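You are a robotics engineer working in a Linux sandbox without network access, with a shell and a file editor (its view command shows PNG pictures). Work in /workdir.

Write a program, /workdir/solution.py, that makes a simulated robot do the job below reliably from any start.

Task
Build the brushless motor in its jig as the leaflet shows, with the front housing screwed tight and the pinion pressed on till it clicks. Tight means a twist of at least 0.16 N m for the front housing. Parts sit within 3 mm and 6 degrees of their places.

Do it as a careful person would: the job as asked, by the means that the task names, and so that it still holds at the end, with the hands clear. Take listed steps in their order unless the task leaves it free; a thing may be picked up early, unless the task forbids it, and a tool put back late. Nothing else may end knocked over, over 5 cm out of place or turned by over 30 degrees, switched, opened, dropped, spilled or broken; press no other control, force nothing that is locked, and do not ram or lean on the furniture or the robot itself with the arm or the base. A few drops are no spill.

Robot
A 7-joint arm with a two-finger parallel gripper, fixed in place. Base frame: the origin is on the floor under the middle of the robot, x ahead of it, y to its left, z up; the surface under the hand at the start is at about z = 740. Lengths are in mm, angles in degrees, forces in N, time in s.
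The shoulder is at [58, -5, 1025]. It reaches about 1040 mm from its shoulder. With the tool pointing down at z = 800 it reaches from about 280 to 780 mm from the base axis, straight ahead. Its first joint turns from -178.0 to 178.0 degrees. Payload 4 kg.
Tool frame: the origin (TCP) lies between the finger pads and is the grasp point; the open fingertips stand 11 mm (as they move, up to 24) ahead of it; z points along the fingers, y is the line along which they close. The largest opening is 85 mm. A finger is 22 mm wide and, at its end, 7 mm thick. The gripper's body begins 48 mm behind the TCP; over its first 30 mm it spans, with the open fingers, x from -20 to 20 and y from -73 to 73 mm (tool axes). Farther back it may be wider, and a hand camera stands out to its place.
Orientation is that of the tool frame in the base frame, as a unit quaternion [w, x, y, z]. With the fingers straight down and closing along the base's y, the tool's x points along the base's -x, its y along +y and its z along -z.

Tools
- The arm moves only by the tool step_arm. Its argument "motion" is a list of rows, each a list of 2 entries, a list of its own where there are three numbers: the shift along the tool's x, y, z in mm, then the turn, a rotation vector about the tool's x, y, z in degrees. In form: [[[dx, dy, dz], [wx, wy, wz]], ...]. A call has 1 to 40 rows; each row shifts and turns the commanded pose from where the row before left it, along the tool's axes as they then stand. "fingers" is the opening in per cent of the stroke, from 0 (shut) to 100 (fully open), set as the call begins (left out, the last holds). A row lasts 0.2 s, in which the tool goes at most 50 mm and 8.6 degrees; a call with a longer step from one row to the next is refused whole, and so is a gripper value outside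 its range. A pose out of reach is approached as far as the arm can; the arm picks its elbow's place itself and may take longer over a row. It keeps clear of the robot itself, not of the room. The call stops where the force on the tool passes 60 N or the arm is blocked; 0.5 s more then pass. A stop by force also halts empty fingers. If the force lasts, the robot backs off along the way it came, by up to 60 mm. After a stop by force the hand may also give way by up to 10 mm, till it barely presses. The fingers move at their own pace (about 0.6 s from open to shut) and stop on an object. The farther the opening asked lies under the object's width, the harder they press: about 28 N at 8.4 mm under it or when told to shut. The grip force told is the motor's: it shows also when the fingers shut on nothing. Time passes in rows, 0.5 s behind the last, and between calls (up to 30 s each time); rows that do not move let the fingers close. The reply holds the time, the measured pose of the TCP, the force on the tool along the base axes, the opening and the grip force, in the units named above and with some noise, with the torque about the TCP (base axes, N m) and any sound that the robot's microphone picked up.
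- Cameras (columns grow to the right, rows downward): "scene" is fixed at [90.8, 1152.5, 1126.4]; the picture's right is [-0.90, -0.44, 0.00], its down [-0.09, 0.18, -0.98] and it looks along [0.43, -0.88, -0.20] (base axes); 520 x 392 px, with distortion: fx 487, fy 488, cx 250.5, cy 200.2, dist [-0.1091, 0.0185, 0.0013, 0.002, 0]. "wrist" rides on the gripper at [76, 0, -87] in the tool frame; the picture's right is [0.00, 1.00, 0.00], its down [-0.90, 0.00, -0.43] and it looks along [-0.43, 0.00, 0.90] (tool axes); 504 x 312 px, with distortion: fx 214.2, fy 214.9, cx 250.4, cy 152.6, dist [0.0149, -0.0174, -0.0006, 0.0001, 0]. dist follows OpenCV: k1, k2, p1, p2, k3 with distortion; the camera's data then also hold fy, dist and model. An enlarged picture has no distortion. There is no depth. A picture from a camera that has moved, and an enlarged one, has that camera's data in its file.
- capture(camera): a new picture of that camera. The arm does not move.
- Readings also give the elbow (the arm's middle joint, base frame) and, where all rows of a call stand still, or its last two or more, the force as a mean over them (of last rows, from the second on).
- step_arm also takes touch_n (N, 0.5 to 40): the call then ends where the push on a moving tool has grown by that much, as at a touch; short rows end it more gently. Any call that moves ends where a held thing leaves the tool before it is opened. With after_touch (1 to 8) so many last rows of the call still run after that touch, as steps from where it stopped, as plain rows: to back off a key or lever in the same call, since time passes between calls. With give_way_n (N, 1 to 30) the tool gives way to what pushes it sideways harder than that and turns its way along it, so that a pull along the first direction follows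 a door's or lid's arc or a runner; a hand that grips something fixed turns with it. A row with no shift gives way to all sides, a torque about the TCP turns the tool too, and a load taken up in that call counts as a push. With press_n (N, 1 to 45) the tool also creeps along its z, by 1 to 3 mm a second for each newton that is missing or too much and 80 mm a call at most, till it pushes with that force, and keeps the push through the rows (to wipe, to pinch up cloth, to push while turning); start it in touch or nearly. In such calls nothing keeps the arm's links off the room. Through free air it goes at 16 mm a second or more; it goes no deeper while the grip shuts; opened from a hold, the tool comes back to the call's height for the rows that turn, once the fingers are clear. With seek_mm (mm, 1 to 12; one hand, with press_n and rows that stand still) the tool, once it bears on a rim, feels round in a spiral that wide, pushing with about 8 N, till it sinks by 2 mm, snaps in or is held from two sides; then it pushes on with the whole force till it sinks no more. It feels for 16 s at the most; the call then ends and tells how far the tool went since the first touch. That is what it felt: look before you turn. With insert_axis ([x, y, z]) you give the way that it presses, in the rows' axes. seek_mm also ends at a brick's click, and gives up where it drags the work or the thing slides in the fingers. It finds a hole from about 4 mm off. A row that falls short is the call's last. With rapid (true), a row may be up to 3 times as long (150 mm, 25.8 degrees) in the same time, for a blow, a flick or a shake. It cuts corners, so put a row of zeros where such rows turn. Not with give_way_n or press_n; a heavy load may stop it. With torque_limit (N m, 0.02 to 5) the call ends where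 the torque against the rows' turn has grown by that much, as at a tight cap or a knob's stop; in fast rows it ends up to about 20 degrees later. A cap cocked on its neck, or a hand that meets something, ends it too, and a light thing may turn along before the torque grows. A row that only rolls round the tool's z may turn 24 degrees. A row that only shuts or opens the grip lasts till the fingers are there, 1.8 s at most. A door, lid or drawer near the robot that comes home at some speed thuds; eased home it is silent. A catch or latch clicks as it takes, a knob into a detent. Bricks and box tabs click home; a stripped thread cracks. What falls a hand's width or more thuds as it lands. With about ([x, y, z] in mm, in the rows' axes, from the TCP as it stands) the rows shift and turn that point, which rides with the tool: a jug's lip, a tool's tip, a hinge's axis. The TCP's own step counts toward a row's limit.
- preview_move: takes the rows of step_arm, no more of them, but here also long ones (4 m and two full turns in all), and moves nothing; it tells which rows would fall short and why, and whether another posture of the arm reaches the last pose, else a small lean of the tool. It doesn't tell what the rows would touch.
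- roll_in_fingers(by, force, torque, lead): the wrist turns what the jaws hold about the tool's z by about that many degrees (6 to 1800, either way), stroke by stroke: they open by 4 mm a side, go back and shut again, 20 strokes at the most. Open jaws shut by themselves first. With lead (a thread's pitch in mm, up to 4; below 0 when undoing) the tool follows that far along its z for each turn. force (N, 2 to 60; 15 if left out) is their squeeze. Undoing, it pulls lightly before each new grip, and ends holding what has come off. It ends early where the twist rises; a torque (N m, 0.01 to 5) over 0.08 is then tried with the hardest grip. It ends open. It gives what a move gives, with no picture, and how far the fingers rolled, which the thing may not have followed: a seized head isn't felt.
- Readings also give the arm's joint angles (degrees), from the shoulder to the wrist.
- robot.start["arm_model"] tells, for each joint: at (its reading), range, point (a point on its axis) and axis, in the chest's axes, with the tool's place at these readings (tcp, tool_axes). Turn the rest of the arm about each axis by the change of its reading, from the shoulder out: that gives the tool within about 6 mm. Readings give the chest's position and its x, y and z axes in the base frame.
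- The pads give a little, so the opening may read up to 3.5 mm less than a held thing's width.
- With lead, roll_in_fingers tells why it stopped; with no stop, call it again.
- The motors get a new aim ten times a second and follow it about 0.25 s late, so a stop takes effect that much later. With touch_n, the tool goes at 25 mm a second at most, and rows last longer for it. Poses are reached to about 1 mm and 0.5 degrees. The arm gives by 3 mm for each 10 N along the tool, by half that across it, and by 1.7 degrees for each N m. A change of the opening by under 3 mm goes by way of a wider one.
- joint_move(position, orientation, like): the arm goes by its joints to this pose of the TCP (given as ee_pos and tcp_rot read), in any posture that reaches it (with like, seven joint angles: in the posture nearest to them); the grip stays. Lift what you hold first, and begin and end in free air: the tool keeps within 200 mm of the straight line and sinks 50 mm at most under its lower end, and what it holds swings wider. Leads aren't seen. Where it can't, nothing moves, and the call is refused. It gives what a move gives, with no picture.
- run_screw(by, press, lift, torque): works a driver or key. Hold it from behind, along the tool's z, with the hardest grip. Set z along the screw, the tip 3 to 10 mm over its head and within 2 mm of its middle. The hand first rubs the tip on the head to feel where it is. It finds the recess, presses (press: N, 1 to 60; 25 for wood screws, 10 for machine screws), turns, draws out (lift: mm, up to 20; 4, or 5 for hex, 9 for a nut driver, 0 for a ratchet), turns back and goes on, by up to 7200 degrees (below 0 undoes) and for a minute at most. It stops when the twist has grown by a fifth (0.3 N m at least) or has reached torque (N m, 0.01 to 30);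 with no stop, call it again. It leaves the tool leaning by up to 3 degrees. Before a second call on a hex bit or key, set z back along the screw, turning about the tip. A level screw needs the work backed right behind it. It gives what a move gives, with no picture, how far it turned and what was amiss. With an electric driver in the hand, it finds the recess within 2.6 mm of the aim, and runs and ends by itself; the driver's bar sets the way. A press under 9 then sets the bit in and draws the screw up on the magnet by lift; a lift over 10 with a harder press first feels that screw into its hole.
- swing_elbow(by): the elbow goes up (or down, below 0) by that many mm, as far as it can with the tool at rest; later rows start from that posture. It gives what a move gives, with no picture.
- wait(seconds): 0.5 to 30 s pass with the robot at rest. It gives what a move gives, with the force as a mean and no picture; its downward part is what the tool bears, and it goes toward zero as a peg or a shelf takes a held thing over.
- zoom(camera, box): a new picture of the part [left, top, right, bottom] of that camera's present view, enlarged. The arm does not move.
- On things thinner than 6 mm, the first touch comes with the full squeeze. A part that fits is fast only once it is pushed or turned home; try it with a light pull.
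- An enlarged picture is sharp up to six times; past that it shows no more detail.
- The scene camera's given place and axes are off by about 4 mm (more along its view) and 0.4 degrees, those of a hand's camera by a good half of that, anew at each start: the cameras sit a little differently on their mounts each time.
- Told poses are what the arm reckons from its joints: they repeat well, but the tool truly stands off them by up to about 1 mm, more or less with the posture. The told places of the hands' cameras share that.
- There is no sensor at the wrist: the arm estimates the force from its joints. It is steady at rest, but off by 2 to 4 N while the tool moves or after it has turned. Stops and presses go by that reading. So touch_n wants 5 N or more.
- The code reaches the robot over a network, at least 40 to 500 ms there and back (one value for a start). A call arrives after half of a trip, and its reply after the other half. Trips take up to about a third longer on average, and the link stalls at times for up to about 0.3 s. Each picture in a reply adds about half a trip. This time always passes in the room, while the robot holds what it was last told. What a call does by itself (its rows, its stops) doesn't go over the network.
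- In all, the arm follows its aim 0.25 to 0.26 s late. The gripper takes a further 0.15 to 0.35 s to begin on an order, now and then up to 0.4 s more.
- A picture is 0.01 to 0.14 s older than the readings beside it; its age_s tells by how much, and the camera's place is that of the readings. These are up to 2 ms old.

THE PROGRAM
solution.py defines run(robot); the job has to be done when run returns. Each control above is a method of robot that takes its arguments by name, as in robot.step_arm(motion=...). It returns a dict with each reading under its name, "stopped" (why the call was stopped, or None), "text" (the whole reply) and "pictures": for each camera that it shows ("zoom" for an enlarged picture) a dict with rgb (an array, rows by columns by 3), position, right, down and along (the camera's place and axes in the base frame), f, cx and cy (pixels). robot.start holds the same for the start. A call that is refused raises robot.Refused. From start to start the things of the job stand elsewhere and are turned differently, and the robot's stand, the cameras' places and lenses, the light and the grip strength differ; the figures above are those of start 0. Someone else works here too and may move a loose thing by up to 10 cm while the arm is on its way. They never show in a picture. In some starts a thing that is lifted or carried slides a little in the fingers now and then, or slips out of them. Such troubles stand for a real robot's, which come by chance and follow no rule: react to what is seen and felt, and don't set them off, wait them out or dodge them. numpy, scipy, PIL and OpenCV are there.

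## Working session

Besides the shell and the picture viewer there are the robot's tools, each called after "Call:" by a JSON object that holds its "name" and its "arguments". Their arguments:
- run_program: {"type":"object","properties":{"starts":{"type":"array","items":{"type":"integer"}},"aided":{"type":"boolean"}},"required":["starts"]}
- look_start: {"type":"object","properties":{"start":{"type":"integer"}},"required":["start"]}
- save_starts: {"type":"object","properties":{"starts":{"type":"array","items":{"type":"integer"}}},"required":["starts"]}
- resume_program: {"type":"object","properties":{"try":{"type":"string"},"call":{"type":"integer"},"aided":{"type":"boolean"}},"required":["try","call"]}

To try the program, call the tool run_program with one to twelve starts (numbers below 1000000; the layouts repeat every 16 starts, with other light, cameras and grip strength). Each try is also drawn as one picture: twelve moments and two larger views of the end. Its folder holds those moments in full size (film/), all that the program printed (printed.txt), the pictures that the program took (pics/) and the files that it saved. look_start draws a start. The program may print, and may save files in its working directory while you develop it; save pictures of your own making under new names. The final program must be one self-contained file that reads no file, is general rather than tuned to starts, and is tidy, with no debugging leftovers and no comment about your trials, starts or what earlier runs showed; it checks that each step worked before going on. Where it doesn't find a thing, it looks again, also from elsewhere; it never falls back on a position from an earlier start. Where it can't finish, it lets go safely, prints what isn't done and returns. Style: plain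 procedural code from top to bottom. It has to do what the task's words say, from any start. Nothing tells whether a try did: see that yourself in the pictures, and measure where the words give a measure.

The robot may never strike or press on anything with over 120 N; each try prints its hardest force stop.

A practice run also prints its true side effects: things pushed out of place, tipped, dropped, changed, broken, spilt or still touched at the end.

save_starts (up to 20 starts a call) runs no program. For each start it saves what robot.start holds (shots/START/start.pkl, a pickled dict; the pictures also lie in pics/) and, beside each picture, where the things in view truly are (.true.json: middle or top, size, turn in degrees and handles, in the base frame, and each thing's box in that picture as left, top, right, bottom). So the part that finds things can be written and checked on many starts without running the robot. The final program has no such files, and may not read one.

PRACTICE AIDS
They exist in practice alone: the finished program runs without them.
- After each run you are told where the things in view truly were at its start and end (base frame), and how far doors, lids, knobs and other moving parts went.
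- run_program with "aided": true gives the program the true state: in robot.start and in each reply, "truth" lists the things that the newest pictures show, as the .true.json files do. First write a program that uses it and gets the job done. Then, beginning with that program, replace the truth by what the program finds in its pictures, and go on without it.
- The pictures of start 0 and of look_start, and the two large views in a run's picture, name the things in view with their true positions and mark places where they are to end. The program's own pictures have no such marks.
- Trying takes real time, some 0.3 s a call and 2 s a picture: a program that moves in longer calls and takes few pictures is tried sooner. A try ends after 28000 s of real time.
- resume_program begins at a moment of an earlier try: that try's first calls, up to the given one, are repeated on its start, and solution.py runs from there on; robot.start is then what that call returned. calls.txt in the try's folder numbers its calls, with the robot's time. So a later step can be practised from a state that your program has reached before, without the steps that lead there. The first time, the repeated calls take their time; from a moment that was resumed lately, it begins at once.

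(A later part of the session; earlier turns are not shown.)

```bash
cd /workdir && wc -l src/*.py && cat build.sh && cat src/a_head.py src/b_motion.py
```

```text
    9 src/a_head.py
  177 src/b_motion.py
  117 src/c_shapes.py
  186 src/d_vision.py
   61 src/dev.py
  195 src/e_find.py
  307 src/f_plan.py
  591 src/g_job.py
   55 src/stress.py
 1698 total
#!/bin/bash
cd /workdir; cat src/a_head.py src/b_motion.py src/c_shapes.py src/d_vision.py src/e_find.py src/f_plan.py src/g_job.py > solution.py
[ "$1" = final ] || cat src/dev.py $1 >> solution.py
python -c "import ast;ast.parse(open('solution.py').read())" && wc -l solution.py
"""Builds the brushless motor in its jig, in the order of the leaflet."""
import copy
import itertools
from types import SimpleNamespace

import cv2
import numpy as np
from scipy.spatial.transform import Rotation

UP = np.array([0.0, 0.0, 1.0])
DOWN = np.diag([-1.0, 1.0, -1.0])
STILL = [[0, 0, 0], [0, 0, 0]]
UPPER_ARM, FOREARM, HAND = 420.8, 314.4, 309.5
TABLE = 740.0

S = SimpleNamespace()


    """A step went wrong in a way that a new look and a new try may mend."""


class Stuck(Exception):
    """The job can't be carried on."""


# ---------------------------------------------------------------- geometry

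def unit(v):
    return np.asarray(v, float) / max(np.linalg.norm(v), 1e-9)


def turn(axis, degrees):
    return Rotation.from_rotvec(unit(axis) * np.radians(degrees)).as_matrix()


def turn_onto(a, b):
    """The shortest rotation that takes direction a to direction b."""
    axis = np.cross(a, b)
    if np.linalg.norm(axis) < 1e-9:
        axis = np.cross(a, [0.6, 0.8, 0.01])
    return turn(axis, angle(a, b))


def angle(a, b):
    return np.degrees(np.arctan2(np.linalg.norm(np.cross(a, b)), np.dot(a, b)))


def heading(degrees):
    return np.array([np.cos(np.radians(degrees)), np.sin(np.radians(degrees)), 0.0])


def bearing(v):
    return np.degrees(np.arctan2(v[1], v[0]))


def wrap(degrees):
    return (degrees + 180.0) % 360.0 - 180.0


def at_height(p, z):
    return np.array([p[0], p[1], z], float)


def flat_distance(a, b):
    return float(np.hypot(a[0] - b[0], a[1] - b[1]))


# ---------------------------------------------------------------- the arm

def posture(p, R):
    """Joint angles for a tool pose with the elbow up, or None if it is out of easy reach."""
    wrist = p - HAND * R[:, 2] - S.shoulder
    span = np.linalg.norm(wrist)
    if not 260 < span < UPPER_ARM + FOREARM - 9 or np.hypot(*wrist[:2]) < 120:
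        return None
    j1 = bearing(wrist)
    j4 = np.arccos((span ** 2 - UPPER_ARM ** 2 - FOREARM ** 2) / (2 * UPPER_ARM * FOREARM))
    j2 = np.arccos(wrist[2] / span) - np.arctan2(FOREARM * np.sin(j4), UPPER_ARM + FOREARM * np.cos(j4))
    W = (turn(UP, j1) @ turn([0, 1, 0], np.degrees(j2 + j4))).T @ R
    j5, j6 = -bearing(W[:, 2]), angle(W[:, 2], UP)
    j7 = wrap(180 - bearing([-W[2, 0], W[2, 1]]))
    return np.array([j1, np.degrees(j2), 0.0, np.degrees(j4), j5, j6, j7])


def reachable(p, R):
    q = posture(p, R)
    return q is not None and abs(q[4]) < 100 and 10 < q[5] < 111 and abs(q[6]) < 166


def tool_pose(place, roll):
    """Fingers straight down over a place, with the last joint at the angle roll."""
    return turn(UP, bearing(place - S.shoulder) + roll - 180) @ DOWN


def note(reply, free=False):
    """Takes in a reply; keeps an estimate of the commanded pose, from which the next rows count."""
    S.reply = reply
    w, x, y, z = reply["tcp_rot"]
    S.p, S.R = np.array(reply["ee_pos"], float), Rotation.from_quat([x, y, z, w]).as_matrix()
    S.width = reply["grip_width"]
    S.sounds += " ".join(line for line in reply["text"].splitlines() if line.startswith("heard"))
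    if free and not reply["stopped"] and np.linalg.norm(S.p - S.aim_p) < 2.5:
        S.aim_p = S.aim_p + 0.25 * (S.p - S.aim_p)
        S.aim_R = S.aim_R @ Rotation.from_rotvec(0.25 * Rotation.from_matrix(S.aim_R.T @ S.R).as_rotvec()).as_matrix()
    else:
        S.aim_p, S.aim_R = S.p.copy(), S.R.copy()
    return reply


def lean_and_yaw(p, R):
    """Splits an orientation into a lean and a yaw that is unwound as the last joint is."""
    lean = turn_onto(-UP, R[:, 2])
    yaw, out = bearing((lean.T @ R @ DOWN)[:, 0]), bearing(p - S.shoulder)
    q = posture(within_reach(p, R), R)
    near = out - 180 + (wrap(yaw - out + 180) if q is None else q[6])
    return Rotation.from_matrix(lean).as_rotvec(degrees=True), near + wrap(yaw - near)


def within_reach(p, R):
    """The place p, drawn toward the shoulder as far as the arm's length needs."""
    wrist = p - HAND * R[:, 2] - S.shoulder
    over = np.hypot(*wrist[:2]) - np.sqrt(max((UPPER_ARM + FOREARM - 12) ** 2 - wrist[2] ** 2, 0))
    return p - max(over, 0) * heading(bearing(wrist))


def between(start, end, step, lean_step, yaw_step):
    """Poses on a straight line that keep the last joint off its stop."""
    (lean0, yaw0), (lean1, yaw1) = lean_and_yaw(*start), lean_and_yaw(*end)
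    if abs(wrap(yaw1 - yaw0)) < 10:
        yaw1 = yaw0 + wrap(yaw1 - yaw0)
    n = np.ceil(max(1, np.linalg.norm(end[0] - start[0]) / step, np.linalg.norm(lean1 - lean0) / lean_step,
                    abs(yaw1 - yaw0) / yaw_step))
    return [(start[0] + t * (end[0] - start[0]),
             Rotation.from_rotvec(lean0 + t * (lean1 - lean0), degrees=True).as_matrix()
             @ turn(UP, yaw0 + t * (yaw1 - yaw0)) @ DOWN) for t in np.arange(1, n + 1) / n]


def move(p, R=None, step=25.0, **options):
    """Moves the tool on a straight line; returns False if it was stopped on the way."""
    p, R = np.array(p, float), S.aim_R if R is None else R
    poses = between((S.aim_p, S.aim_R), (p, R), step, min(5, step), min(6, 2 * step))
    for first in range(0, len(poses), 40):
        rows = []
        for p1, R1 in poses[first:first + 40]:
            shift = S.aim_R.T @ (p1 - S.aim_p)
            twist = Rotation.from_matrix(S.aim_R.T @ R1).as_rotvec(degrees=True)
            rows.append([shift.tolist(), twist.tolist()])
            S.aim_p, S.aim_R = p1, R1
        stopped = note(S.robot.step_arm(motion=rows, **options), free=True)["stopped"]
        if stopped and S.held is None and "left the tool" in stopped:
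            return move(p, R, step, **options)
        if stopped:
            return False
    return np.linalg.norm(S.p - p) < 4


def jump(p, R):
    """Goes to a pose by the joints, with the elbow up; returns False if it didn't get there."""
    q = posture(p, R)
    if q is None:
        return move(p, R)
    try:
        S.aim_p, S.aim_R = p, R
        quaternion = np.roll(Rotation.from_matrix(R).as_quat(), 1)
        note(S.robot.joint_move(position=p.tolist(), orientation=quaternion.tolist(), like=q.tolist()), free=True)
    except S.robot.Refused:
        S.aim_p, S.aim_R = S.p, S.R
        return move(p, R)
    return not S.reply["stopped"] and np.linalg.norm(S.p - p) < 4


def settle(p, R=None):
    """Goes to a pose close by and takes out what the joints' friction leaves over."""
    R = S.aim_R if R is None else R
    move(p, R, step=6)
    for _ in range(4):
        if flat_distance(S.p, p) < 0.3 or S.reply["stopped"]:
            break
        move(S.aim_p + 0.7 * at_height(p - S.p, 0), R)


def set_fingers(width):
    note(S.robot.step_arm(motion=[STILL] * 3, fingers=float(np.clip(width / 0.85, 0, 100))), free=True)
```

```bash
cd /workdir && cat src/c_shapes.py src/d_vision.py
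```

```text
# ---------------------------------------------------------------- shapes

def make_shape(rings, teeth=None, holes=None):
    """A turned part as a stack of rings (inner radius, outer radius, bottom, top, colour).

    teeth are (rings, count, root radius, width at the root, width at the tip), holes (count, circle, radius).
    The marks are points on the edges with their tangents: "fine" for a near look, "rough" for a blurred one.
    """
    def circle(centre, r):
        return [(centre + r * heading(a), heading(a + 90)) for a in np.linspace(0, 360, int(8 + 2.6 * r), endpoint=False)]

    rims, height, period = set(), max(ring[3] for ring in rings), 0
    for k, (inner, outer, bottom, top, _) in enumerate(rings):
        rims |= {(r, z) for r in (inner, 0 if teeth and k in teeth[0] else outer) if r for z in (bottom, top)}
    fine = [mark for r, z in sorted(rims) for mark in circle(z * UP, r)]
    rough = list(fine)
    if holes:
        period = 360 / holes[0]
        fine += [mark for a in np.arange(0, 360, period) for mark in circle(holes[1] * heading(a) + height * UP, holes[2])]
    if teeth:
        toothed, count, root, root_width, tip_width = teeth
        period, tip = 360 / count, rings[toothed[0]][1]
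        blades = tip - root > 5
        for z in (rings[toothed[0]][2], rings[toothed[-1]][3]):
            rough += [] if blades else circle(z * UP, (tip + root) / 2)
            for a in np.arange(0, 360, period):
                out, side = heading(a), heading(a + 90)
                marks = [(tip * out, side), (root * heading(a + period / 2), heading(a + period / 2 + 90))]
                for sign, t in itertools.product((-0.5, 0.5), (0.25, 0.5, 0.75) if blades else (0.5,)):
                    foot, end = root * out + sign * root_width * side, tip * out + sign * tip_width * side
                    marks.append((foot + t * (end - foot), unit(end - foot)))
                marks = [(point + z * UP, tangent) for point, tangent in marks]
                fine += marks
                rough += marks if blades else []
    return SimpleNamespace(rings=np.array([ring[:4] for ring in rings], float), colours=[ring[4] for ring in rings],
                           fine=np.array(fine), rough=np.array(rough), period=period, height=height,
                           radius=max(ring[1] for ring in rings))


SHAPES = {
    "jig": make_shape([(22.5, 30, 19, 36.5, "black"), (18, 22.5, 34, 44, "blue"), (18, 20, 44, 50.1, "steel"),
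                       (0, 18, 19, 34, "blue")]),
    "sensor disc": make_shape([(2.8, 17.4, 0, 3.4, "green"), (4, 8, 3.4, 15.7, "steel")]),
    "stator": make_shape([(10.9, 17.4, 0, 6, "copper"), (10.9, 17.4, 6, 38, "steel"), (10.9, 17.4, 38, 44, "copper")],
                         teeth=((0, 2), 36, 16.4, 1.9, 1)),
    "rotor": make_shape([(0, 2.5, 0, 6, "steel"), (0, 9.7, 6, 34, "black"), (0, 7, 34, 39.6, "brass"),
                         (0, 2.5, 39.6, 73.3, "steel")]),
    "cooling fan": make_shape([(2.9, 15, 0, 1.2, "white"), (2.9, 15, 1.2, 9, "white")], teeth=((1,), 12, 7, 1.3, 1.3)),
    "front housing": make_shape([(20.5, 22.5, 0, 55, "blue"), (7.5, 21.6, 53, 56, "blue"), (3, 7.5, 53, 56, "steel")],
                                holes=(6, 14, 3)),
    "heat sink": make_shape([(22.85, 29, 0, 26, "red")], teeth=((0,), 30, 24.9, 3, 1.1)),
    "pinion": make_shape([(2.6, 7.7, 0, 6, "brass"), (0, 10, 6, 16, "brass")], teeth=((1,), 18, 8.1, 1.8, 0.8)),
}


def body(name, p, R=None):
    """A part with the middle of its underside at p and its axis along the z of R."""
    return SimpleNamespace(name=name, shape=SHAPES[name], p=np.array(p, float), R=np.eye(3) if R is None else R, score=0.0)


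def middle(part):
    return part.p + part.R[:, 2] * part.shape.height / 2


def moved(part, shift, rotation=None):
    """The part shifted, and turned about its middle."""
    R = part.R if rotation is None else rotation @ part.R
    return body(part.name, middle(part) + shift - R[:, 2] * part.shape.height / 2, R)


def end_for_end(part):
    return moved(part, 0, turn(part.R[:, 0], 180))


def is_lying(part):
    return abs(part.R[2, 2]) < 0.7


def underside(part):
    """The height of a part's lowest point."""
    a = part.R[2, 2]
    return part.p[2] + min(a * z - r * np.sqrt(max(0, 1 - a * a)) for _, r, *ends in part.shape.rings for z in ends)


def tip_reach(width):
    """How far the fingertips stand ahead of the TCP."""
    return np.sqrt(57.15 ** 2 - (width / 2 - 6.2) ** 2) - 33.15


def finger_boxes(width):
    """Both fingers as boxes (low corner, high corner) in the tool frame."""
    tip, y = tip_reach(width), width / 2
    right = np.array([[[-11, y, tip - 38], [11, y + 7.5, tip]], [[-12, y + 7, tip - 45], [12, y + 16, tip - 8]],
                      [[-16, y + 10, -70], [16, y + 36, tip - 34]], [[-18, y + 20, -80], [18, 73, -46]]])
    left = right * [1, -1, 1]
    left[:, :, 1] = left[:, ::-1, 1].copy()
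    return np.concatenate([right, left])


def ring_hits(part, eye, targets):
    """Where each ray from the eye first meets each ring, as a share of the way to its target."""
    o, d = (eye - part.p) @ part.R, (targets - eye) @ part.R
    inner, outer, bottom, top = part.shape.rings.T[:, :, None]
    a, b, c = d[:, 0] ** 2 + d[:, 1] ** 2 + 1e-9, d[:, :2] @ o[:2], o[:2] @ o[:2]
    with np.errstate(all="ignore"):
        caps = np.array([(bottom - o[2]) / d[:, 2], (top - o[2]) / d[:, 2]])
        wall, bore = np.sqrt(b * b - a * (c - outer ** 2)), np.sqrt(b * b - a * (c - inner ** 2))
        enter, leave = np.maximum(caps.min(0), (-b - wall) / a), np.minimum(caps.max(0), (wall - b) / a)
        enter = np.where(np.abs(a * enter + b) < bore, (bore - b) / a, enter)
        return np.where((enter < leave) & (enter > 0), enter, np.inf)


def hidden_by_fingers(view, targets):
    o, d = (view.eye - view.tool_p) @ view.tool_R, (targets - view.eye) @ view.tool_R + 1e-9
    faces = ((finger_boxes(view.width) + [[-0.8], [0.8]])[:, :, None, :] - o) / d
    enter, leave = faces.min(1).max(2), faces.max(1).min(2)
    return ((enter < leave) & (enter > 0) & (enter < 0.995)).any(0)
# ---------------------------------------------------------------- pictures

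def make_view(picture, tool_p, tool_R, width, scale=1.0):
    rgb = picture["rgb"].astype(np.float32)
    if scale < 1:
        rgb = cv2.resize(rgb, None, fx=scale, fy=scale, interpolation=cv2.INTER_AREA)
    smooth = cv2.GaussianBlur(rgb, (0, 0), 0.9)
    view = SimpleNamespace(
        picture=picture, rgb=rgb, size=np.array(rgb.shape[1::-1]), f=picture["f"] * scale,
        centre=(np.array([picture["cx"], picture["cy"]]) + 0.5) * scale - 0.5,
        told_eye=np.array(picture["position"], float),
        told_axes=Rotation.from_matrix(np.array([picture[k] for k in ("right", "down", "along")]).T).as_matrix(),
        tool_p=tool_p, tool_R=tool_R, width=width, layers=None, slack=0.3,
        slope_u=cv2.Sobel(smooth, -1, 1, 0, scale=0.125), slope_v=cv2.Sobel(smooth, -1, 0, 1, scale=0.125))
    mount(view, S.mount)
    return view


def mount(view, correction):
    """Places the camera of a view with a correction (shift and turn in the tool frame) to its told mount."""
    view.eye = view.told_eye + view.tool_R @ correction[:3]
    view.axes = Rotation.from_rotvec(view.tool_R @ correction[3:], degrees=True).as_matrix() @ view.told_axes


def project(view, points):
    q = (points - view.eye) @ view.axes
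    return view.centre + view.f * q[..., :2] / np.maximum(q[..., 2:], 1.0)


def on_plane(view, pixels, z):
    rays = np.concatenate([(pixels - view.centre) / view.f, np.ones_like(pixels[..., :1])], -1) @ view.axes.T
    return view.eye + rays * (z - view.eye[2]) / np.minimum(rays[..., 2:], -0.05)


def pixel_size(view, point):
    return max((point - view.eye) @ view.axes[:, 2], 1.0) / view.f


def in_sight(view, points):
    pixels = project(view, points)
    return ((pixels > 2) & (pixels < view.size - 3)).all(1) & ~hidden_by_fingers(view, points)


def sample(image, pixels):
    return cv2.remap(image, pixels.astype(np.float32), None, cv2.INTER_LINEAR, borderMode=cv2.BORDER_REPLICATE)


def contour(part, view, others, fine):
    """The visible points on a part's rims and sides, their normals in the picture, and the share that is in sight."""
    shape = part.shape
    marks = shape.fine if fine else shape.rough
    points, tangents = [marks[:, 0]], [marks[:, 1]]
    eye = (view.eye - part.p) @ part.R
    for _, r, bottom, top in shape.rings:
        if np.hypot(*eye[:2]) > r + 2 and top - bottom > 3:
            heights = np.linspace(bottom, top, int((top - bottom) / 2) + 2)[1:-1, None] * UP
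            for side in (-1, 1):
                points.append(heights + r * heading(bearing(eye) + side * np.degrees(np.arccos(r / np.hypot(*eye[:2])))))
                tangents.append(np.tile(UP, (len(heights), 1)))
    points, tangents = np.concatenate(points) @ part.R.T + part.p, np.concatenate(tangents) @ part.R.T
    for thing in (part, *others):
        seen = ring_hits(thing, view.eye, points).min(0) > 0.996
        points, tangents = points[seen], tangents[seen]
    pixels = project(view, points)
    along = project(view, points + 0.1 * tangents) - pixels
    normals = along[:, ::-1] * [1, -1] / (np.linalg.norm(along, axis=1, keepdims=True) + 1e-9)
    distinct = np.unique(np.rint(pixels / 2.5) @ [8, 80000] + direction(normals), return_index=True)[1]
    seen = distinct[in_sight(view, points[distinct])]
    return points[seen], normals[seen], len(seen) / max(len(distinct), 1)


def direction(normals):
    return np.rint(np.arctan2(normals[:, 1], normals[:, 0]) * 8 / np.pi).astype(int) % 8


def edge_strength(slope_u, slope_v, nu, nv):
    """From 0 to 1: how clearly the colour changes along the normal (nu, nv) rather than across it."""
    across, along = slope_u * nu + slope_v * nv, slope_u * nv - slope_v * nu
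    return np.maximum(np.sqrt((across ** 2).sum(-1)) - np.sqrt((along ** 2).sum(-1)), 0)


def nearest_edges(view, points, normals, reach):
    """For each contour point, the edge within reach (pixels) along its normal: its pixel and how clear it is."""
    steps = np.arange(-int(reach) - 2, int(reach) + 3)
    start = project(view, points)
    pixels = start[:, None] + steps[:, None] * normals[:, None]
    g = edge_strength(sample(view.slope_u, pixels), sample(view.slope_v, pixels), *normals.T[:, :, None, None])
    before, here, after = g[:, :-2], g[:, 1:-1], g[:, 2:]
    offset = steps[1:-1] + np.clip(0.5 * (after - before) / np.maximum(2 * here - before - after, 1e-3), -0.5, 0.5)
    clear = (here >= before) * (here >= after) * here ** 2 / (here ** 2 + 16) * np.exp(-2 * (offset / reach) ** 2)
    best = np.arange(len(points)), clear.argmax(1)
    return start + offset[best][:, None] * normals, clear[best]


def match_edges(part, views, others, reach):
    """Pairs the contour of a part with edges in each view; reach is in mm."""
    pairs = []
    for view in views:
        size = pixel_size(view, middle(part))
        points, normals, share = contour(part, view, others, size < 0.7)
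        if len(points):
            pixels, clear = nearest_edges(view, points, normals, max(1.6, reach / size))
            pairs.append(SimpleNamespace(view=view, local=(points - part.p) @ part.R, normals=normals, pixels=pixels,
                                         clear=clear, share=share, spread=max(0.7, 0.25 * reach / size)))
    return pairs


def misfit(part, pairs):
    return np.concatenate([((project(pair.view, pair.local @ part.R.T + part.p) - pair.pixels) * pair.normals).sum(1)
                           / pair.spread for pair in pairs])


def agreement(part, views, others, reach=0.6):
    """From 0 to 1: how much of the contour lies on edges."""
    return sum(pair.clear.sum() / (len(pair.clear) + 8) * min(1, pair.share / 0.6)
               for pair in match_edges(part, views, others, reach)) / len(views)


def solve(errors, weights, prior, spread):
    """Robust least squares for a small step; prior is where the step would go without any edges."""
    base = errors(np.zeros(len(prior)))
    J = np.array([errors(0.01 * e) - base for e in np.eye(len(prior))]).T / 0.01
    step = np.zeros(len(prior))
    for _ in range(5):
        w = 0.25 * weights / (1 + (base + J @ step) ** 2)
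        step = np.linalg.solve(J.T @ (w[:, None] * J) + np.diag(spread ** -2.0), prior / spread ** 2 - J.T @ (w * base))
    return step


def best_spin(part, views, others):
    """Turns a part about its axis so that its teeth or holes match."""
    if not part.shape.period:
        return part
    spun = [moved(part, 0, turn(part.R[:, 2], a)) for a in np.arange(6) * part.shape.period / 6]
    return max(spun, key=lambda p: agreement(p, views[:1], others, 0.8))


def fit(part, views, others, spread, reaches=(2, 1.4, 1, 0.7, 0.7), axes=np.eye(3)):
    """Moves a part till its contour lies on the edges; spread says how far it may shift along the axes and tilt.

    Where there are several views, each may slip sideways by its slack, as the arm's poses are not quite true.
    """
    views, eyes = [copy.copy(view) for view in views], [view.eye for view in views]
    slack = np.repeat([view.slack if len(views) > 1 else 0.01 for view in views], 2)
    spread = np.array([*spread, 20.0, *slack])
    gone = np.zeros(len(spread))

    def stepped(step):
        for view, eye, slip in zip(views, eyes, (gone + step)[6:].reshape(-1, 2)):
            view.eye = eye + view.axes[:, :2] @ slip
        return moved(part, axes @ step[:3], Rotation.from_rotvec(part.R @ step[3:6], degrees=True).as_matrix())

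    for k, reach in enumerate(reaches):
        if k < 3:
            part = best_spin(part, views, others)
        pairs = match_edges(part, views, others, reach)
        if not pairs:
            break
        step = solve(lambda s: misfit(stepped(s), pairs), np.concatenate([pair.clear for pair in pairs]), -gone, spread)
        part, gone = stepped(step), gone + step
    part.score = agreement(part, views, others)
    return part


def calibrate(sights, views):
    """Fits the camera's mount together with the jig, from how each view alone places the jig."""
    rows = np.concatenate([np.hstack([np.eye(3)[:, :2], -view.tool_R]) for view in views])
    x = np.linalg.lstsq(rows, np.concatenate([sight.p - TABLE * UP for sight in sights]), rcond=None)[0]
    jig, spread = body("jig", at_height(x, TABLE)), np.array([8, 8, 0.5, 2.5, 2.5, 2.5, 0.1, 0.1, 0.1])
    S.mount = S.mount + [*x[2:], 0, 0, 0]

    def errors(step):
        for view in views:
            mount(view, S.mount + step[3:])
        return misfit(moved(jig, step[:3]), pairs)

    for reach in (1, 0.7, 0.7):
        for view in views:
            mount(view, S.mount)
        pairs = match_edges(jig, views, (), reach)
        step = solve(errors, np.concatenate([pair.clear for pair in pairs]),
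                     np.array([0, 0, TABLE - jig.p[2], *-S.mount]), spread)
        jig, S.mount = moved(jig, step[:3]), S.mount + step[3:]
    return jig
```

```bash
cd /workdir && cat src/e_find.py
```

```text
# ---------------------------------------------------------------- finding things in pictures

COLOURS = ["green", "red", "blue", "copper", "brass", "black", "white", "plate"]
KEY_COLOUR = {"build": "blue", "sensor disc": "green", "stator": "copper", "rotor": "brass", "cooling fan": "white",
              "front housing": "blue", "heat sink": "red", "pinion": "brass"}
PLATE, BOARD = np.array([50.0, 70.0, 19.0]), np.array([90.0, 90.0, 8.0])
GOOD_FIT, SURE_FIT = 0.38, 0.55


def ramp(x, low, high):
    return np.clip((x - low) / (high - low), 0, 1)


def layers(view):
    """Maps from 0 to 1: edges in eight directions, then each of the COLOURS."""
    if view.layers is None:
        maps = []
        for a in np.arange(8, dtype=np.float32) * np.float32(np.pi / 8):
            g = edge_strength(view.slope_u, view.slope_v, np.cos(a), np.sin(a))
            maps.append(cv2.GaussianBlur(g * g / (g * g + 49), (0, 0), 0.7))
        hue, sat, val = cv2.split(cv2.cvtColor(view.rgb / 255, cv2.COLOR_RGB2HSV))
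        hue = (hue + 30) % 360 - 30
        warmth = hue + 24 * sat
        maps += [ramp(abs(hue - 135), 50, 30) * ramp(sat, 0.15, 0.35),
                 ramp(abs(hue), 16, 10) * ramp(sat, 0.3, 0.5),
                 ramp(abs(hue - 208), 30, 20) * ramp(sat, 0.45, 0.65) * ramp(val, 0.15, 0.3),
                 ramp(warmth, 43, 39) * ramp(hue, 8, 14) * ramp(sat, 0.25, 0.45) * ramp(val, 0.15, 0.3),
                 ramp(warmth, 50, 56) * ramp(hue, 75, 62) * ramp(sat, 0.4, 0.55),
                 ramp(val, 0.6, 0.3),
                 ramp(sat, 0.3, 0.15) * ramp(val, 0.25, 0.45),
                 ramp(abs(hue - 205), 35, 25) * ramp(sat, 0.12, 0.22)]
        view.layers = np.pad(np.array(maps, np.float32), ((0, 0), (1, 1), (1, 1)))
    return view.layers


def look_up(view, layer, pixels):
    u, v = np.moveaxis(np.clip(np.rint(pixels).astype(np.int32) + 1, 0, view.size + 1), -1, 0)
    return layers(view)[layer, v, u]


def blurred(view, point):
    """The view at about a millimetre to the pixel."""
    scale = pixel_size(view, point) / 0.9
    return view if scale > 0.85 else make_view(view.picture, view.tool_p, view.tool_R, view.width, scale)


def colour_match(part, view, others, offsets):
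    """From 0 to 1, for each offset in the picture: how well the colours inside the outline fit the part."""
    reach = np.hypot(part.shape.radius, part.shape.height / 2)
    grid = np.mgrid[-1:1:23j, -1:1:23j].reshape(2, -1).T * reach
    targets = middle(part) + grid @ view.axes[:, :2].T
    hits = ring_hits(part, view.eye, targets)
    near = hits.min(0)
    seen = np.isfinite(near)
    for thing in others:
        seen &= ring_hits(thing, view.eye, targets).min(0) > near
    points = view.eye + (targets - view.eye)[seen] * near[seen, None]
    colours = np.array(part.shape.colours)[hits.argmin(0)[seen]]
    shown = ~hidden_by_fingers(view, points)
    total, weight = np.zeros(len(offsets)), 1e-6
    for colour in set(colours[shown]) & set(COLOURS):
        pixels = project(view, points[shown & (colours == colour)])
        share = np.sqrt(len(pixels))
        pixels = pixels[::len(pixels) // 40 + 1]
        total += share * look_up(view, 8 + COLOURS.index(colour), pixels + offsets[:, None]).mean(1)
        weight += share
    return total / weight


def search(part, views, others, shifts):
    """The part at that one of the shifts where edges and colours fit best."""
    total = np.zeros(len(shifts))
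    for view in views:
        points, normals, share = contour(part, view, others, False)
        if len(points) > 8:
            every = len(points) // 120 + 1
            offsets = project(view, middle(part) + shifts) - project(view, middle(part))
            edges = look_up(view, direction(normals[::every]), project(view, points[::every]) + offsets[:, None]).mean(1)
            total += min(1, share / 0.6) * edges * (0.25 + 0.75 * colour_match(part, view, others, offsets))
    best = moved(part, shifts[total.argmax()])
    best.score = total.max() / len(views)
    return best


def grid(*axes):
    """All combinations of steps along the given (direction, steps) pairs."""
    return np.array([sum(c) for c in itertools.product(*[[np.multiply(d, s) for s in steps] for d, steps in axes])])


def resting_poses(name, place, care=0):
    """Ways in which a loose part may lie on a surface at a place; with more care, odder ways too."""
    tilts = [(0, 1)]
    if name != "build":
        tilts += [(180, 1), (128 if name == "sensor disc" else 90, 36 if name == "rotor" else 24 if care else 12)]
    tilts += [(17, 8), (163, 8)] * (care > 0) + [(tilt, 16) for tilt in (35, 54, 72, 90, 108, 126, 145)] * (care > 1)
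    parts = [body(name, place, turn(heading(a), tilt)) for tilt, count in tilts for a in np.arange(0, 360, 360 / count)]
    return [moved(part, place - at_height(middle(part), underside(part))) for part in parts]


def recognise(poses, views, others, shifts, spread=(6, 6, 6, 12, 12), tries=4):
    """The best fit to the views among the poses and shifts; its score says how good it is."""
    rough = [blurred(view, middle(poses[0])) for view in views]
    ranked = sorted((search(pose, rough, others, shifts) for pose in poses), key=lambda part: -part.score)
    fits = []
    for part in ranked[:tries]:
        sure = fits and max(done.score for done in fits) > SURE_FIT + 0.1
        if fits and part.score < (0.85 if sure else 0.6) * ranked[0].score or sure and len(fits) > 5:
            break
        part = fit(part, rough, others, spread, (3.5, 2.5, 1.8))
        if rough[0] is not views[0]:
            part = fit(part, views, others, spread)
        colour = np.mean([colour_match(part, view, others, np.zeros((1, 2)))[0] for view in rough])
        part.score *= 0.4 + 0.6 * ramp(colour, 0.05, 0.5)
        fits.append(part)
    return max(fits, key=lambda part: part.score)


def colour_spots(name, view):
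    """Places on the table where a view shows the telling colour of a part."""
    maps, sigma = layers(view), SHAPES[name].radius / 1.6 / pixel_size(view, at_height(view.tool_p, TABLE))
    cue = cv2.GaussianBlur(maps[8 + COLOURS.index(KEY_COLOUR[name])], (0, 0), sigma)
    if name == "cooling fan":
        cue = 3 * cue * np.min([cv2.GaussianBlur(edges, (0, 0), sigma) for edges in maps[:8]], 0)
    peaks = np.argwhere((cue == cv2.dilate(cue, np.ones((25, 25)))) & (cue > 0.04))
    peaks = peaks[np.argsort(-cue[tuple(peaks.T)])]
    return on_plane(view, peaks[:, ::-1] - 1.0, TABLE + 0.7 * SHAPES[name].height)


def sightings(name, view, others, allowed):
    """What in a view from afar may be this part, with a score for each."""
    steps = np.arange(-26, 27, 2.0)
    shifts = grid(([1, 0, 0], steps), ([0, 1, 0], steps), (UP, [0 if name == "build" else 6]))
    spots = [spot for spot in colour_spots(name, view) if allowed(view, spot)][:4]
    return [recognise(resting_poses(name, at_height(spot, TABLE)), [view], others, shifts, (4, 4, 4, 8, 8), 2)
            for spot in spots]


def colour_at(views, colour, points):
    """How much of a colour the views show at each of the points; nan where none shows it."""
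    total, count = np.zeros(len(points)), np.zeros(len(points))
    for view in views:
        seen = in_sight(view, points)
        total += seen * look_up(view, 8 + COLOURS.index(colour), project(view, points))
        count += seen
    return total / np.where(count, count, np.nan)


def contrast(views, colour, inside, outside):
    return np.nansum(colour_at(views, colour, inside) - colour_at(views, colour, outside)) / len(inside)


def plate_axes(jig, views):
    """The axes of the jig's plate: x across it and away from the robot, y along it."""
    t = np.linspace(-1, 1, 21)
    border = np.concatenate([np.stack([*pair, 0 * t], 1) for s in (-1, 1) for pair in ((t, s + 0 * t), (s + 0 * t, t))])
    out = bearing(jig.p - S.shoulder)

    def fits(R):
        inside, outside = ((border * (PLATE + rim) + PLATE[2] * UP) @ R.T + jig.p for rim in (-3, 5))
        return contrast(views, "plate", inside, outside)

    return max((turn(UP, out + a) for a in np.arange(-90, 90, 1.5)), key=fits)


def board_points(jig, axes, views):
    """Points on the tops of the two boards that lie to either side of the jig."""
    def cells(x, y, step):
        return np.mgrid[-x:x + 1:step, -y:y + 1:step, :1].transpose(1, 2, 3, 0)[:, :, 0]

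    def outline(yaw):
        beyond = abs(cells(140, 140, 2) @ turn(UP, yaw)).max(2) - BOARD[0]
        return 1.0 * (abs(beyond + 3) < 3) - 0.94 * (abs(beyond - 3) < 3)

    places = cells(220, 440, 2) @ axes.T + jig.p + BOARD[2] * UP
    white = np.nan_to_num(colour_at(views, "white", places.reshape(-1, 3))).reshape(places.shape[:2])
    yaws = np.arange(-44, 45, 2)
    fits = np.array([cv2.filter2D(white, -1, outline(yaw), borderType=cv2.BORDER_CONSTANT) for yaw in yaws])
    points = []
    for side in (-1, 1):
        beside = (abs((places - jig.p) @ axes - [0, 230 * side, 0]) < 90).all(2)
        k, i, j = np.unravel_index((fits * beside).argmax(), fits.shape)
        points.append(cells(*BOARD[:2], 6).reshape(-1, 3) @ (axes @ turn(UP, yaws[k])).T + places[i, j])
    return np.concatenate(points)


def leaflet_foot(jig, axes, views):
    """A point on the line where the leaflet meets the table behind the jig, and the leaflet's axes."""
    def fits(foot):
        line = foot[0] + np.linspace(-170, 170, 60)[:, None] * foot[1][:, 1]
        return contrast(views, "white", line + 4 * foot[1] @ [0.47, 0, 0.88], line - 4 * foot[1][:, 0])

    return max(((jig.p + d * axes[:, 0], turn(UP, a) @ axes) for d in np.arange(120, 230, 3.0)
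                for a in np.arange(-10, 11, 2.0)), key=fits)
```

```bash
cd /workdir && cat src/f_plan.py
```

```text
# ---------------------------------------------------------------- keeping clear

HAND_BOXES = np.array([[[-20, -50, -78], [20, 50, -48]], [[-38, -45, -160], [38, 45, -78]],
                       [[55, -18, -125], [100, 18, -78]], [[-62, -20, -125], [-30, 20, -75]],
                       [[30, -46, -180], [85, 46, -150]], [[-48, -48, -350], [48, 48, -150]]], float)
BOX_CORNERS = np.array(list(itertools.product((0, 1), repeat=3)))


def surface(part):
    """Points a few millimetres apart on the outside of a part."""
    points = []
    for inner, outer, bottom, top in part.shape.rings:
        a = np.linspace(0, 2 * np.pi, int(4 + 1.3 * outer), endpoint=False)
        circle = np.stack([np.cos(a), np.sin(a), 0 * a], 1)
        points += [outer * circle + z * UP for z in np.linspace(bottom, top, int((top - bottom) / 6) + 2)]
        points += [r * circle + z * UP for r in np.arange(inner, outer - 3, 7) for z in (bottom, top)]
    return np.concatenate(points) @ part.R.T + part.p


def obstacles(skip=None):
    """Points on all that stands on the table: the jig with its plate and knob, the parts and the boards."""
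    plate = grid(([1, 0, 0], np.linspace(-1, 1, 15) * PLATE[0]), ([0, 1, 0], np.linspace(-1, 1, 21) * PLATE[1]),
                 (UP, [PLATE[2]]))
    knob = grid(([1, 0, 0], [-8, 0, 8]), ([0, 1, 0], [-64, -56, -48, -40, 40, 48, 56, 64]), (UP, [38]))
    things = [surface(part) for name, part in S.things.items() if name != skip]
    return np.concatenate([np.concatenate([plate, knob]) @ S.jig_axes.T + S.things["jig"].p, *things, S.boards])


def leaflet_gap(points):
    foot, axes = S.leaflet
    x, y, z = ((points - foot) @ axes).T
    return np.maximum(0.47 * z - 0.88 * x, np.maximum(abs(y) - 240, z - 275))


def clearance(p, R, width, points, floor, held=None):
    """The least gap from the hand, and from a part held in it, to the points, the leaflet and the floor."""
    boxes = np.concatenate([finger_boxes(width), HAND_BOXES])
    corners = (boxes[:, :1] + BOX_CORNERS * (boxes[:, 1:] - boxes[:, :1])).reshape(-1, 3) @ R.T + p
    gap = min(leaflet_gap(corners).min(), corners[:, 2].min() - floor, corners[64:, 2].min() - TABLE - 9)
    local = (points[((points > corners.min(0) - 90) & (points < corners.max(0) + 90)).all(1)] - p) @ R
    near = local[(local[:, 2] < 45) & (abs(local[:, :2] - [20, 0]) < 100).all(1)]
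    if len(near):
        outside = np.maximum(boxes[:, :1] - near, near - boxes[:, 1:])
        gap = min(gap, (np.linalg.norm(np.maximum(outside, 0), axis=2) + np.minimum(outside.max(2), 0)).min())
    if held is not None:
        part = from_tool(held, p, R)
        gap = min(gap, underside(part) - floor,
                  leaflet_gap(middle(part)[None])[0] - np.hypot(part.shape.radius, part.shape.height / 2))
        if len(local):
            q = (local - middle(held)) @ held.R
            gap = min(gap, np.maximum(np.hypot(q[:, 0], q[:, 1]) - held.shape.radius,
                                      abs(q[:, 2]) - held.shape.height / 2).min())
    return gap


def to_tool(part, p, R):
    return body(part.name, (part.p - p) @ R, R.T @ part.R)


def from_tool(held, p, R):
    return body(held.name, p + R @ held.p, R @ held.R)


def strain(p, R):
    """A cost that grows as the arm nears its limits; infinite beyond them."""
    if not reachable(p, R):
        return np.inf
    q = posture(p, R)
    return sum(max(0, over) for over in ((abs(q[6]) - 135) / 4, (32 - q[3]) / 3, (q[5] - 100) / 2, (30 - q[5]) / 2,
                                         (abs(q[4]) - 60) / 5))


def travel(p, R):
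    """Takes the hand to a pose in free air, over whatever stands between."""
    points, start = obstacles(S.held and S.held.name), (S.aim_p, S.aim_R)

    def gap(pose):
        return clearance(*pose, S.width, points, TABLE + 12, S.held)

    wanted, routes = min(14, gap(start) - 1, gap((p, R)) - 1), []
    for height in [None, *np.arange(max(start[0][2], p[2]), TABLE + 330, 15)]:
        over = [] if height is None else [(within_reach(at_height(q, height), Q), Q) for q, Q in (start, (p, R))]
        corners = [start, *over, (p, R)]
        legs = [between(a, b, 15, 6, 12) for a, b in zip(corners, corners[1:])]
        crossing = min(gap(pose) for pose in legs[len(legs) // 2])
        margin = min([crossing - 14] + [gap(pose) - wanted for leg in legs[::2] for pose in leg[:-1]])
        routes.append((margin, corners))
        if margin >= 0:
            break
    corners = max(routes, key=lambda route: route[0])[1]
    for a, b in zip(corners, corners[1:]):
        if flat_distance(a[0], b[0]) < 25 and np.allclose(a[1], b[1], atol=0.05):
            arrived = np.linalg.norm(a[0] - b[0]) < 0.5 and b is not corners[-1] or move(*b)
        else:
            arrived = all(jump(within_reach(*pose), pose[1]) for pose in between(a, b, 140, 20, 360))
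        check_hold()
        if not arrived:
            raise Again("the hand was stopped on its way")


def check_hold():
    if S.held is not None and S.width < S.held_width - 3:
        part = from_tool(S.held, S.p, S.R)
        S.held = None
        S.things[part.name] = resting_poses(part.name, at_height(middle(part), TABLE))[0]
        raise Again(f"the {part.name} slipped out of the fingers")


# ---------------------------------------------------------------- planning a grasp

def step(width, low, catches, release, seat, landmark, lean=15):
    """How a part goes in. It is gripped over width, with the fingertips at the height low above its underside.

    The other heights are those of its underside above the foot of the jig: where it may catch on the way down,
    where it is let go and where it belongs. The landmark shows where to aim. The hand may lean by lean
    to the side where its camera still sees the part.
    """
    return SimpleNamespace(**locals())


STEPS = {
    "sensor disc": step(16, 9, [50], 42.5, 34, "jig"),
    "stator": step(35, 24, [50], 37, 38, "jig"),
    "rotor": step(5, 50, [76, 50], 43, 44, "stator", lean=62),
    "cooling fan": step(30, 0.5, [117.5], 84.5, 84, "stator"),
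    "front housing": step(45, 32, [65, 50], 48, 44, "jig"),
    "heat sink": step(58, 14, [100], 39.5, 37, "front housing"),
    "pinion": step(20, 2.5, [117.5], 103, 104, "front housing"),
}
IN_PLACE, PITCH = 2.2, 1.5
REVERSIBLE = ("stator", "heat sink")
LEANS = [0] + [side * a for a in (5, 10, 15, 22, 30, 38, 46, 54, 62, 75, 90, 105, 118, 126, 134, 142, 150, 160, 172)
               for side in (1, -1)]


def level_across(part):
    """A level direction square to a part's axis."""
    axis = part.R[:, 2]
    level = unit(np.cross(UP, axis if angle(axis, UP) % 177 > 3 else part.p - S.shoulder))
    return unit(level - axis * (level @ axis))


def widest_height(shape):
    return shape.rings[shape.rings[:, 1] == shape.radius, 2:].mean()


def side_grips(part):
    """Grips that close on the sides of a part; lean is the angle between the fingers and its axis."""
    axis, job, floor = part.R[:, 2], STEPS[part.name], underside(part)
    for y in (turn(axis, yaw) @ level_across(part) for yaw in range(0, 360, 15)):
        for lean in LEANS if abs(y[2]) < (0.05 if is_lying(part) else 0.4) else ():
            z = turn(y, lean) @ -axis
            if z[2] > -0.5:
                continue
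            R, cos, sin = np.array([np.cross(y, z), y, z]).T, abs(z @ axis), abs(np.sin(np.radians(lean)))
            width, height = job.width, job.low + 9 * cos + 11 * sin
            if abs(lean) > 90:
                width, height = 2 * part.shape.radius, min(widest_height(part.shape), 16)
            pad = part.p + height * axis
            back = max(0, floor + 1.2 - (pad[2] + 9 * z[2] - 11 * abs(R[2, 0]) - (width / 2 + 7) * abs(y[2]))) / -z[2]
            if back < 6 + 18 * sin * cos:
                yield SimpleNamespace(p=pad + z * (9 - back - tip_reach(width)), R=R, width=width, cost=0)


def pinches(part):
    """Grips from straight above on the sides or ends of a lying part; as they close they turn it square."""
    axis, shape = part.R[:, 2], part.shape
    for yaw, shallow in itertools.product(range(0, 360, 15), (0, 1)):
        y, askew, ends = turn(UP, yaw) @ level_across(part), min(yaw % 90, -yaw % 90), 45 < yaw % 180 < 135
        if is_lying(part) and askew < 45 and not (ends and part.name == "rotor"):
            width = shape.height if ends else 2 * shape.radius
            centre = part.p + axis * (shape.height / 2 if ends else widest_height(shape))
            tips = centre[2] + (shape.radius - (20, 9)[shallow] if ends else (-9, -2)[shallow])
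            yield SimpleNamespace(p=at_height(centre, max(tips, underside(part) + 1.2) + tip_reach(width)), width=width,
                                  R=np.array([np.cross(y, -UP), y, -UP]).T, cost=10 * (ends + shallow) + askew / 2)


def grips(part):
    """All grips on a part; where the fingers point nearly down, also a little to either side of its middle."""
    return [SimpleNamespace(p=grip.p + aside * at_height(grip.R[:, 0], 0), R=grip.R, width=grip.width,
                            cost=grip.cost + 4 * abs(aside))
            for grip in (*side_grips(part), *pinches(part)) for aside in ((0, -6, 6) if grip.R[2, 2] < -0.95 else (0,))]


def gripped(part, p, R):
    """How a part lies in the tool's frame once the fingers have closed on it."""
    held = to_tool(part, p, R)
    axis = held.R[:, 2]
    return moved(held, middle(held) * [0, -1, 0], turn_onto(axis, axis * ([0, 1, 0] if abs(axis[1]) > 0.7 else [1, 0, 1])))


def placings(held, base, tilt=0):
    """Tool poses, one for each yaw, that bring the underside of a held part to base, with its axis up but for tilt."""
    axis = held.R[:, 2]
    R = turn_onto(DOWN @ axis, UP) @ DOWN
    if tilt:
        R = turn(np.cross(R[:, 2], -UP), tilt) @ R
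    for yaw in range(0, 360, 15):
        Q = turn(UP, bearing(base - S.shoulder) + yaw) @ R
        yield base - Q @ held.p, Q


def best_placing(held, width, base, rise, points, floor, tilt=0):
    """The cheapest of the placings that can be reached from rise above, as (cost, p, R).

    A part that is laid down had best lie across the arm, where the hand can lean toward its end.
    """
    options = [(np.inf, None, None)]
    for p, R in placings(held, base, tilt):
        cost = max(strain(p, R), strain(p + rise * UP, R))
        gap = clearance(p, R, min(85, width + 8), points, floor) if cost < np.inf else 0
        if gap > 0.3:
            roll = abs(posture(p, R)[6] - S.reply["joint angles"][6])
            pointing = abs((R @ held.R[:, 2]) @ heading(bearing(base - S.shoulder)))
            options.append((cost + max(0, 12 - gap) + roll / 60 + 12 * pointing, p, R))
    return min(options, key=lambda option: option[0])


def built():
    return [S.things[name] for name in ["jig", *S.done]]


def top_of_build():
    return max(part.p[2] + part.shape.height for part in built())


def lean_of(held):
    return np.copysign(angle(held.R[:, 2], -UP), held.R[0, 2])


def goes_straight_in(held, allowance):
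    return -STEPS[held.name].lean - allowance < lean_of(held) < 15 + allowance


def placing_in_jig(held, width):
    job, jig = STEPS[held.name], S.things["jig"]
    base = jig.p + max(job.release, job.seat) * UP
    return best_placing(held, width, base, top_of_build() + 14 - base[2], obstacles(held.name), TABLE)


def tilt_when_set_down(held, width):
    """How far from upright a held part must stay for the hand to keep off the table, and its underside's height.

    A tall part that would topple from there is laid flat.
    """
    tall, laid = held.shape.height > held.shape.radius, held.name == "rotor" and abs(lean_of(held)) > 30
    for tilt in [*range(0, 0 if laid else 25 if tall else 90, 4), *range(90, 181, 6)]:
        p, R = next(placings(held, np.zeros(3), tilt))
        lift = -underside(from_tool(held, p, R))
        away = at_height(S.shoulder, TABLE + lift)
        if R[2, 2] < -0.5 and clearance(p + away, R, min(85, width + 8), np.zeros((0, 3)), TABLE - 2) > 2:
            return tilt, lift
    return 180, held.shape.height


def cost_of_hold(held, width):
    """Least for a hold that takes the part straight into the jig, else by how upright it lets it be put down."""
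    cost = placing_in_jig(held, width)[0] if goes_straight_in(held, 1) else np.inf
    if cost < np.inf:
        return min(cost, 60) / 3 + abs(lean_of(held)) / 2
    return 40 + 2 * tilt_when_set_down(held, width)[0] + abs(lean_of(held)) / 6


def plan_grasp(part):
    """The best grip on a part, by the arm's posture, the hold it gives, the room round it and what failed before."""
    others, own = obstacles(part.name), surface(part)
    others = others[others[:, 2] > underside(part) + 4]
    holds, options, best = {}, [], None
    for grip in grips(part):
        slant = angle(grip.R[:, 2], -UP)
        grip.cost += max(strain(grip.p, grip.R), strain(grip.p + 30 * UP, grip.R)) + slant / 6 + (slant / 15) ** 2
        if grip.cost < np.inf:
            held = gripped(part, grip.p, grip.R)
            kind = round(lean_of(held)), grip.width
            if kind not in holds:
                holds[kind] = cost_of_hold(held, grip.width)
            grip.cost += holds[kind] + abs(posture(grip.p, grip.R)[6] - S.reply["joint angles"][6]) / 60
            grip.cost += sum(120 * (np.linalg.norm(grip.p - old.p) < 20 and abs(grip.R.T @ old.R).diagonal().min() > 0.9)
                             for old in S.failed)
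            options.append(grip)
    for grip in sorted(options, key=lambda grip: grip.cost):
        if best and grip.cost > best.cost:
            break
        way = [grip.p - back * grip.R[:, 2] for back in (0, 20, 45)]
        for spare, extra in ((16, 0), (8, 4), (26, 4)):
            opening = min(85, grip.width + spare)
            if min(clearance(p, grip.R, opening, own, -np.inf) for p in way) > 0.5:
                gap = min(clearance(p, grip.R, opening, others, -np.inf) for p in way)
                cost = grip.cost + extra + 2 * max(0, 12 - gap) + 10 * max(0, 4 - gap)
                if gap > 0.5 and (best is None or cost < best.cost):
                    best = SimpleNamespace(p=grip.p, R=grip.R, width=grip.width, opening=opening, cost=cost)
    return best


def free_spots(name, near):
    """Bare places on the table in front of the jig where a part can be stood, the nearest first."""
    points, room = obstacles(name), SHAPES[name].radius + 22
    patch = grid(([1, 0, 0], np.arange(-room, room, 2)), ([0, 1, 0], np.arange(-room, room, 2)))
    spots = grid(([1, 0, 0], np.arange(-200, 41, 30)), ([0, 1, 0], np.arange(-330, 331, 30))) @ S.jig_axes.T
    for spot in sorted(spots + S.things["jig"].p, key=lambda spot: flat_distance(spot, near)):
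        views = [view for view in S.survey if in_sight(view, spot + patch[::37]).all()]
        if views and 420 < flat_distance(spot, S.shoulder) < 640 and np.hypot(*(points - spot)[:, :2].T).min() > room + 15:
            pixels = project(views[-1], spot + patch)
            if (look_up(views[-1], np.arange(8)[:, None], pixels).max(0) > 0.4).mean() < 0.004:
                yield spot
```

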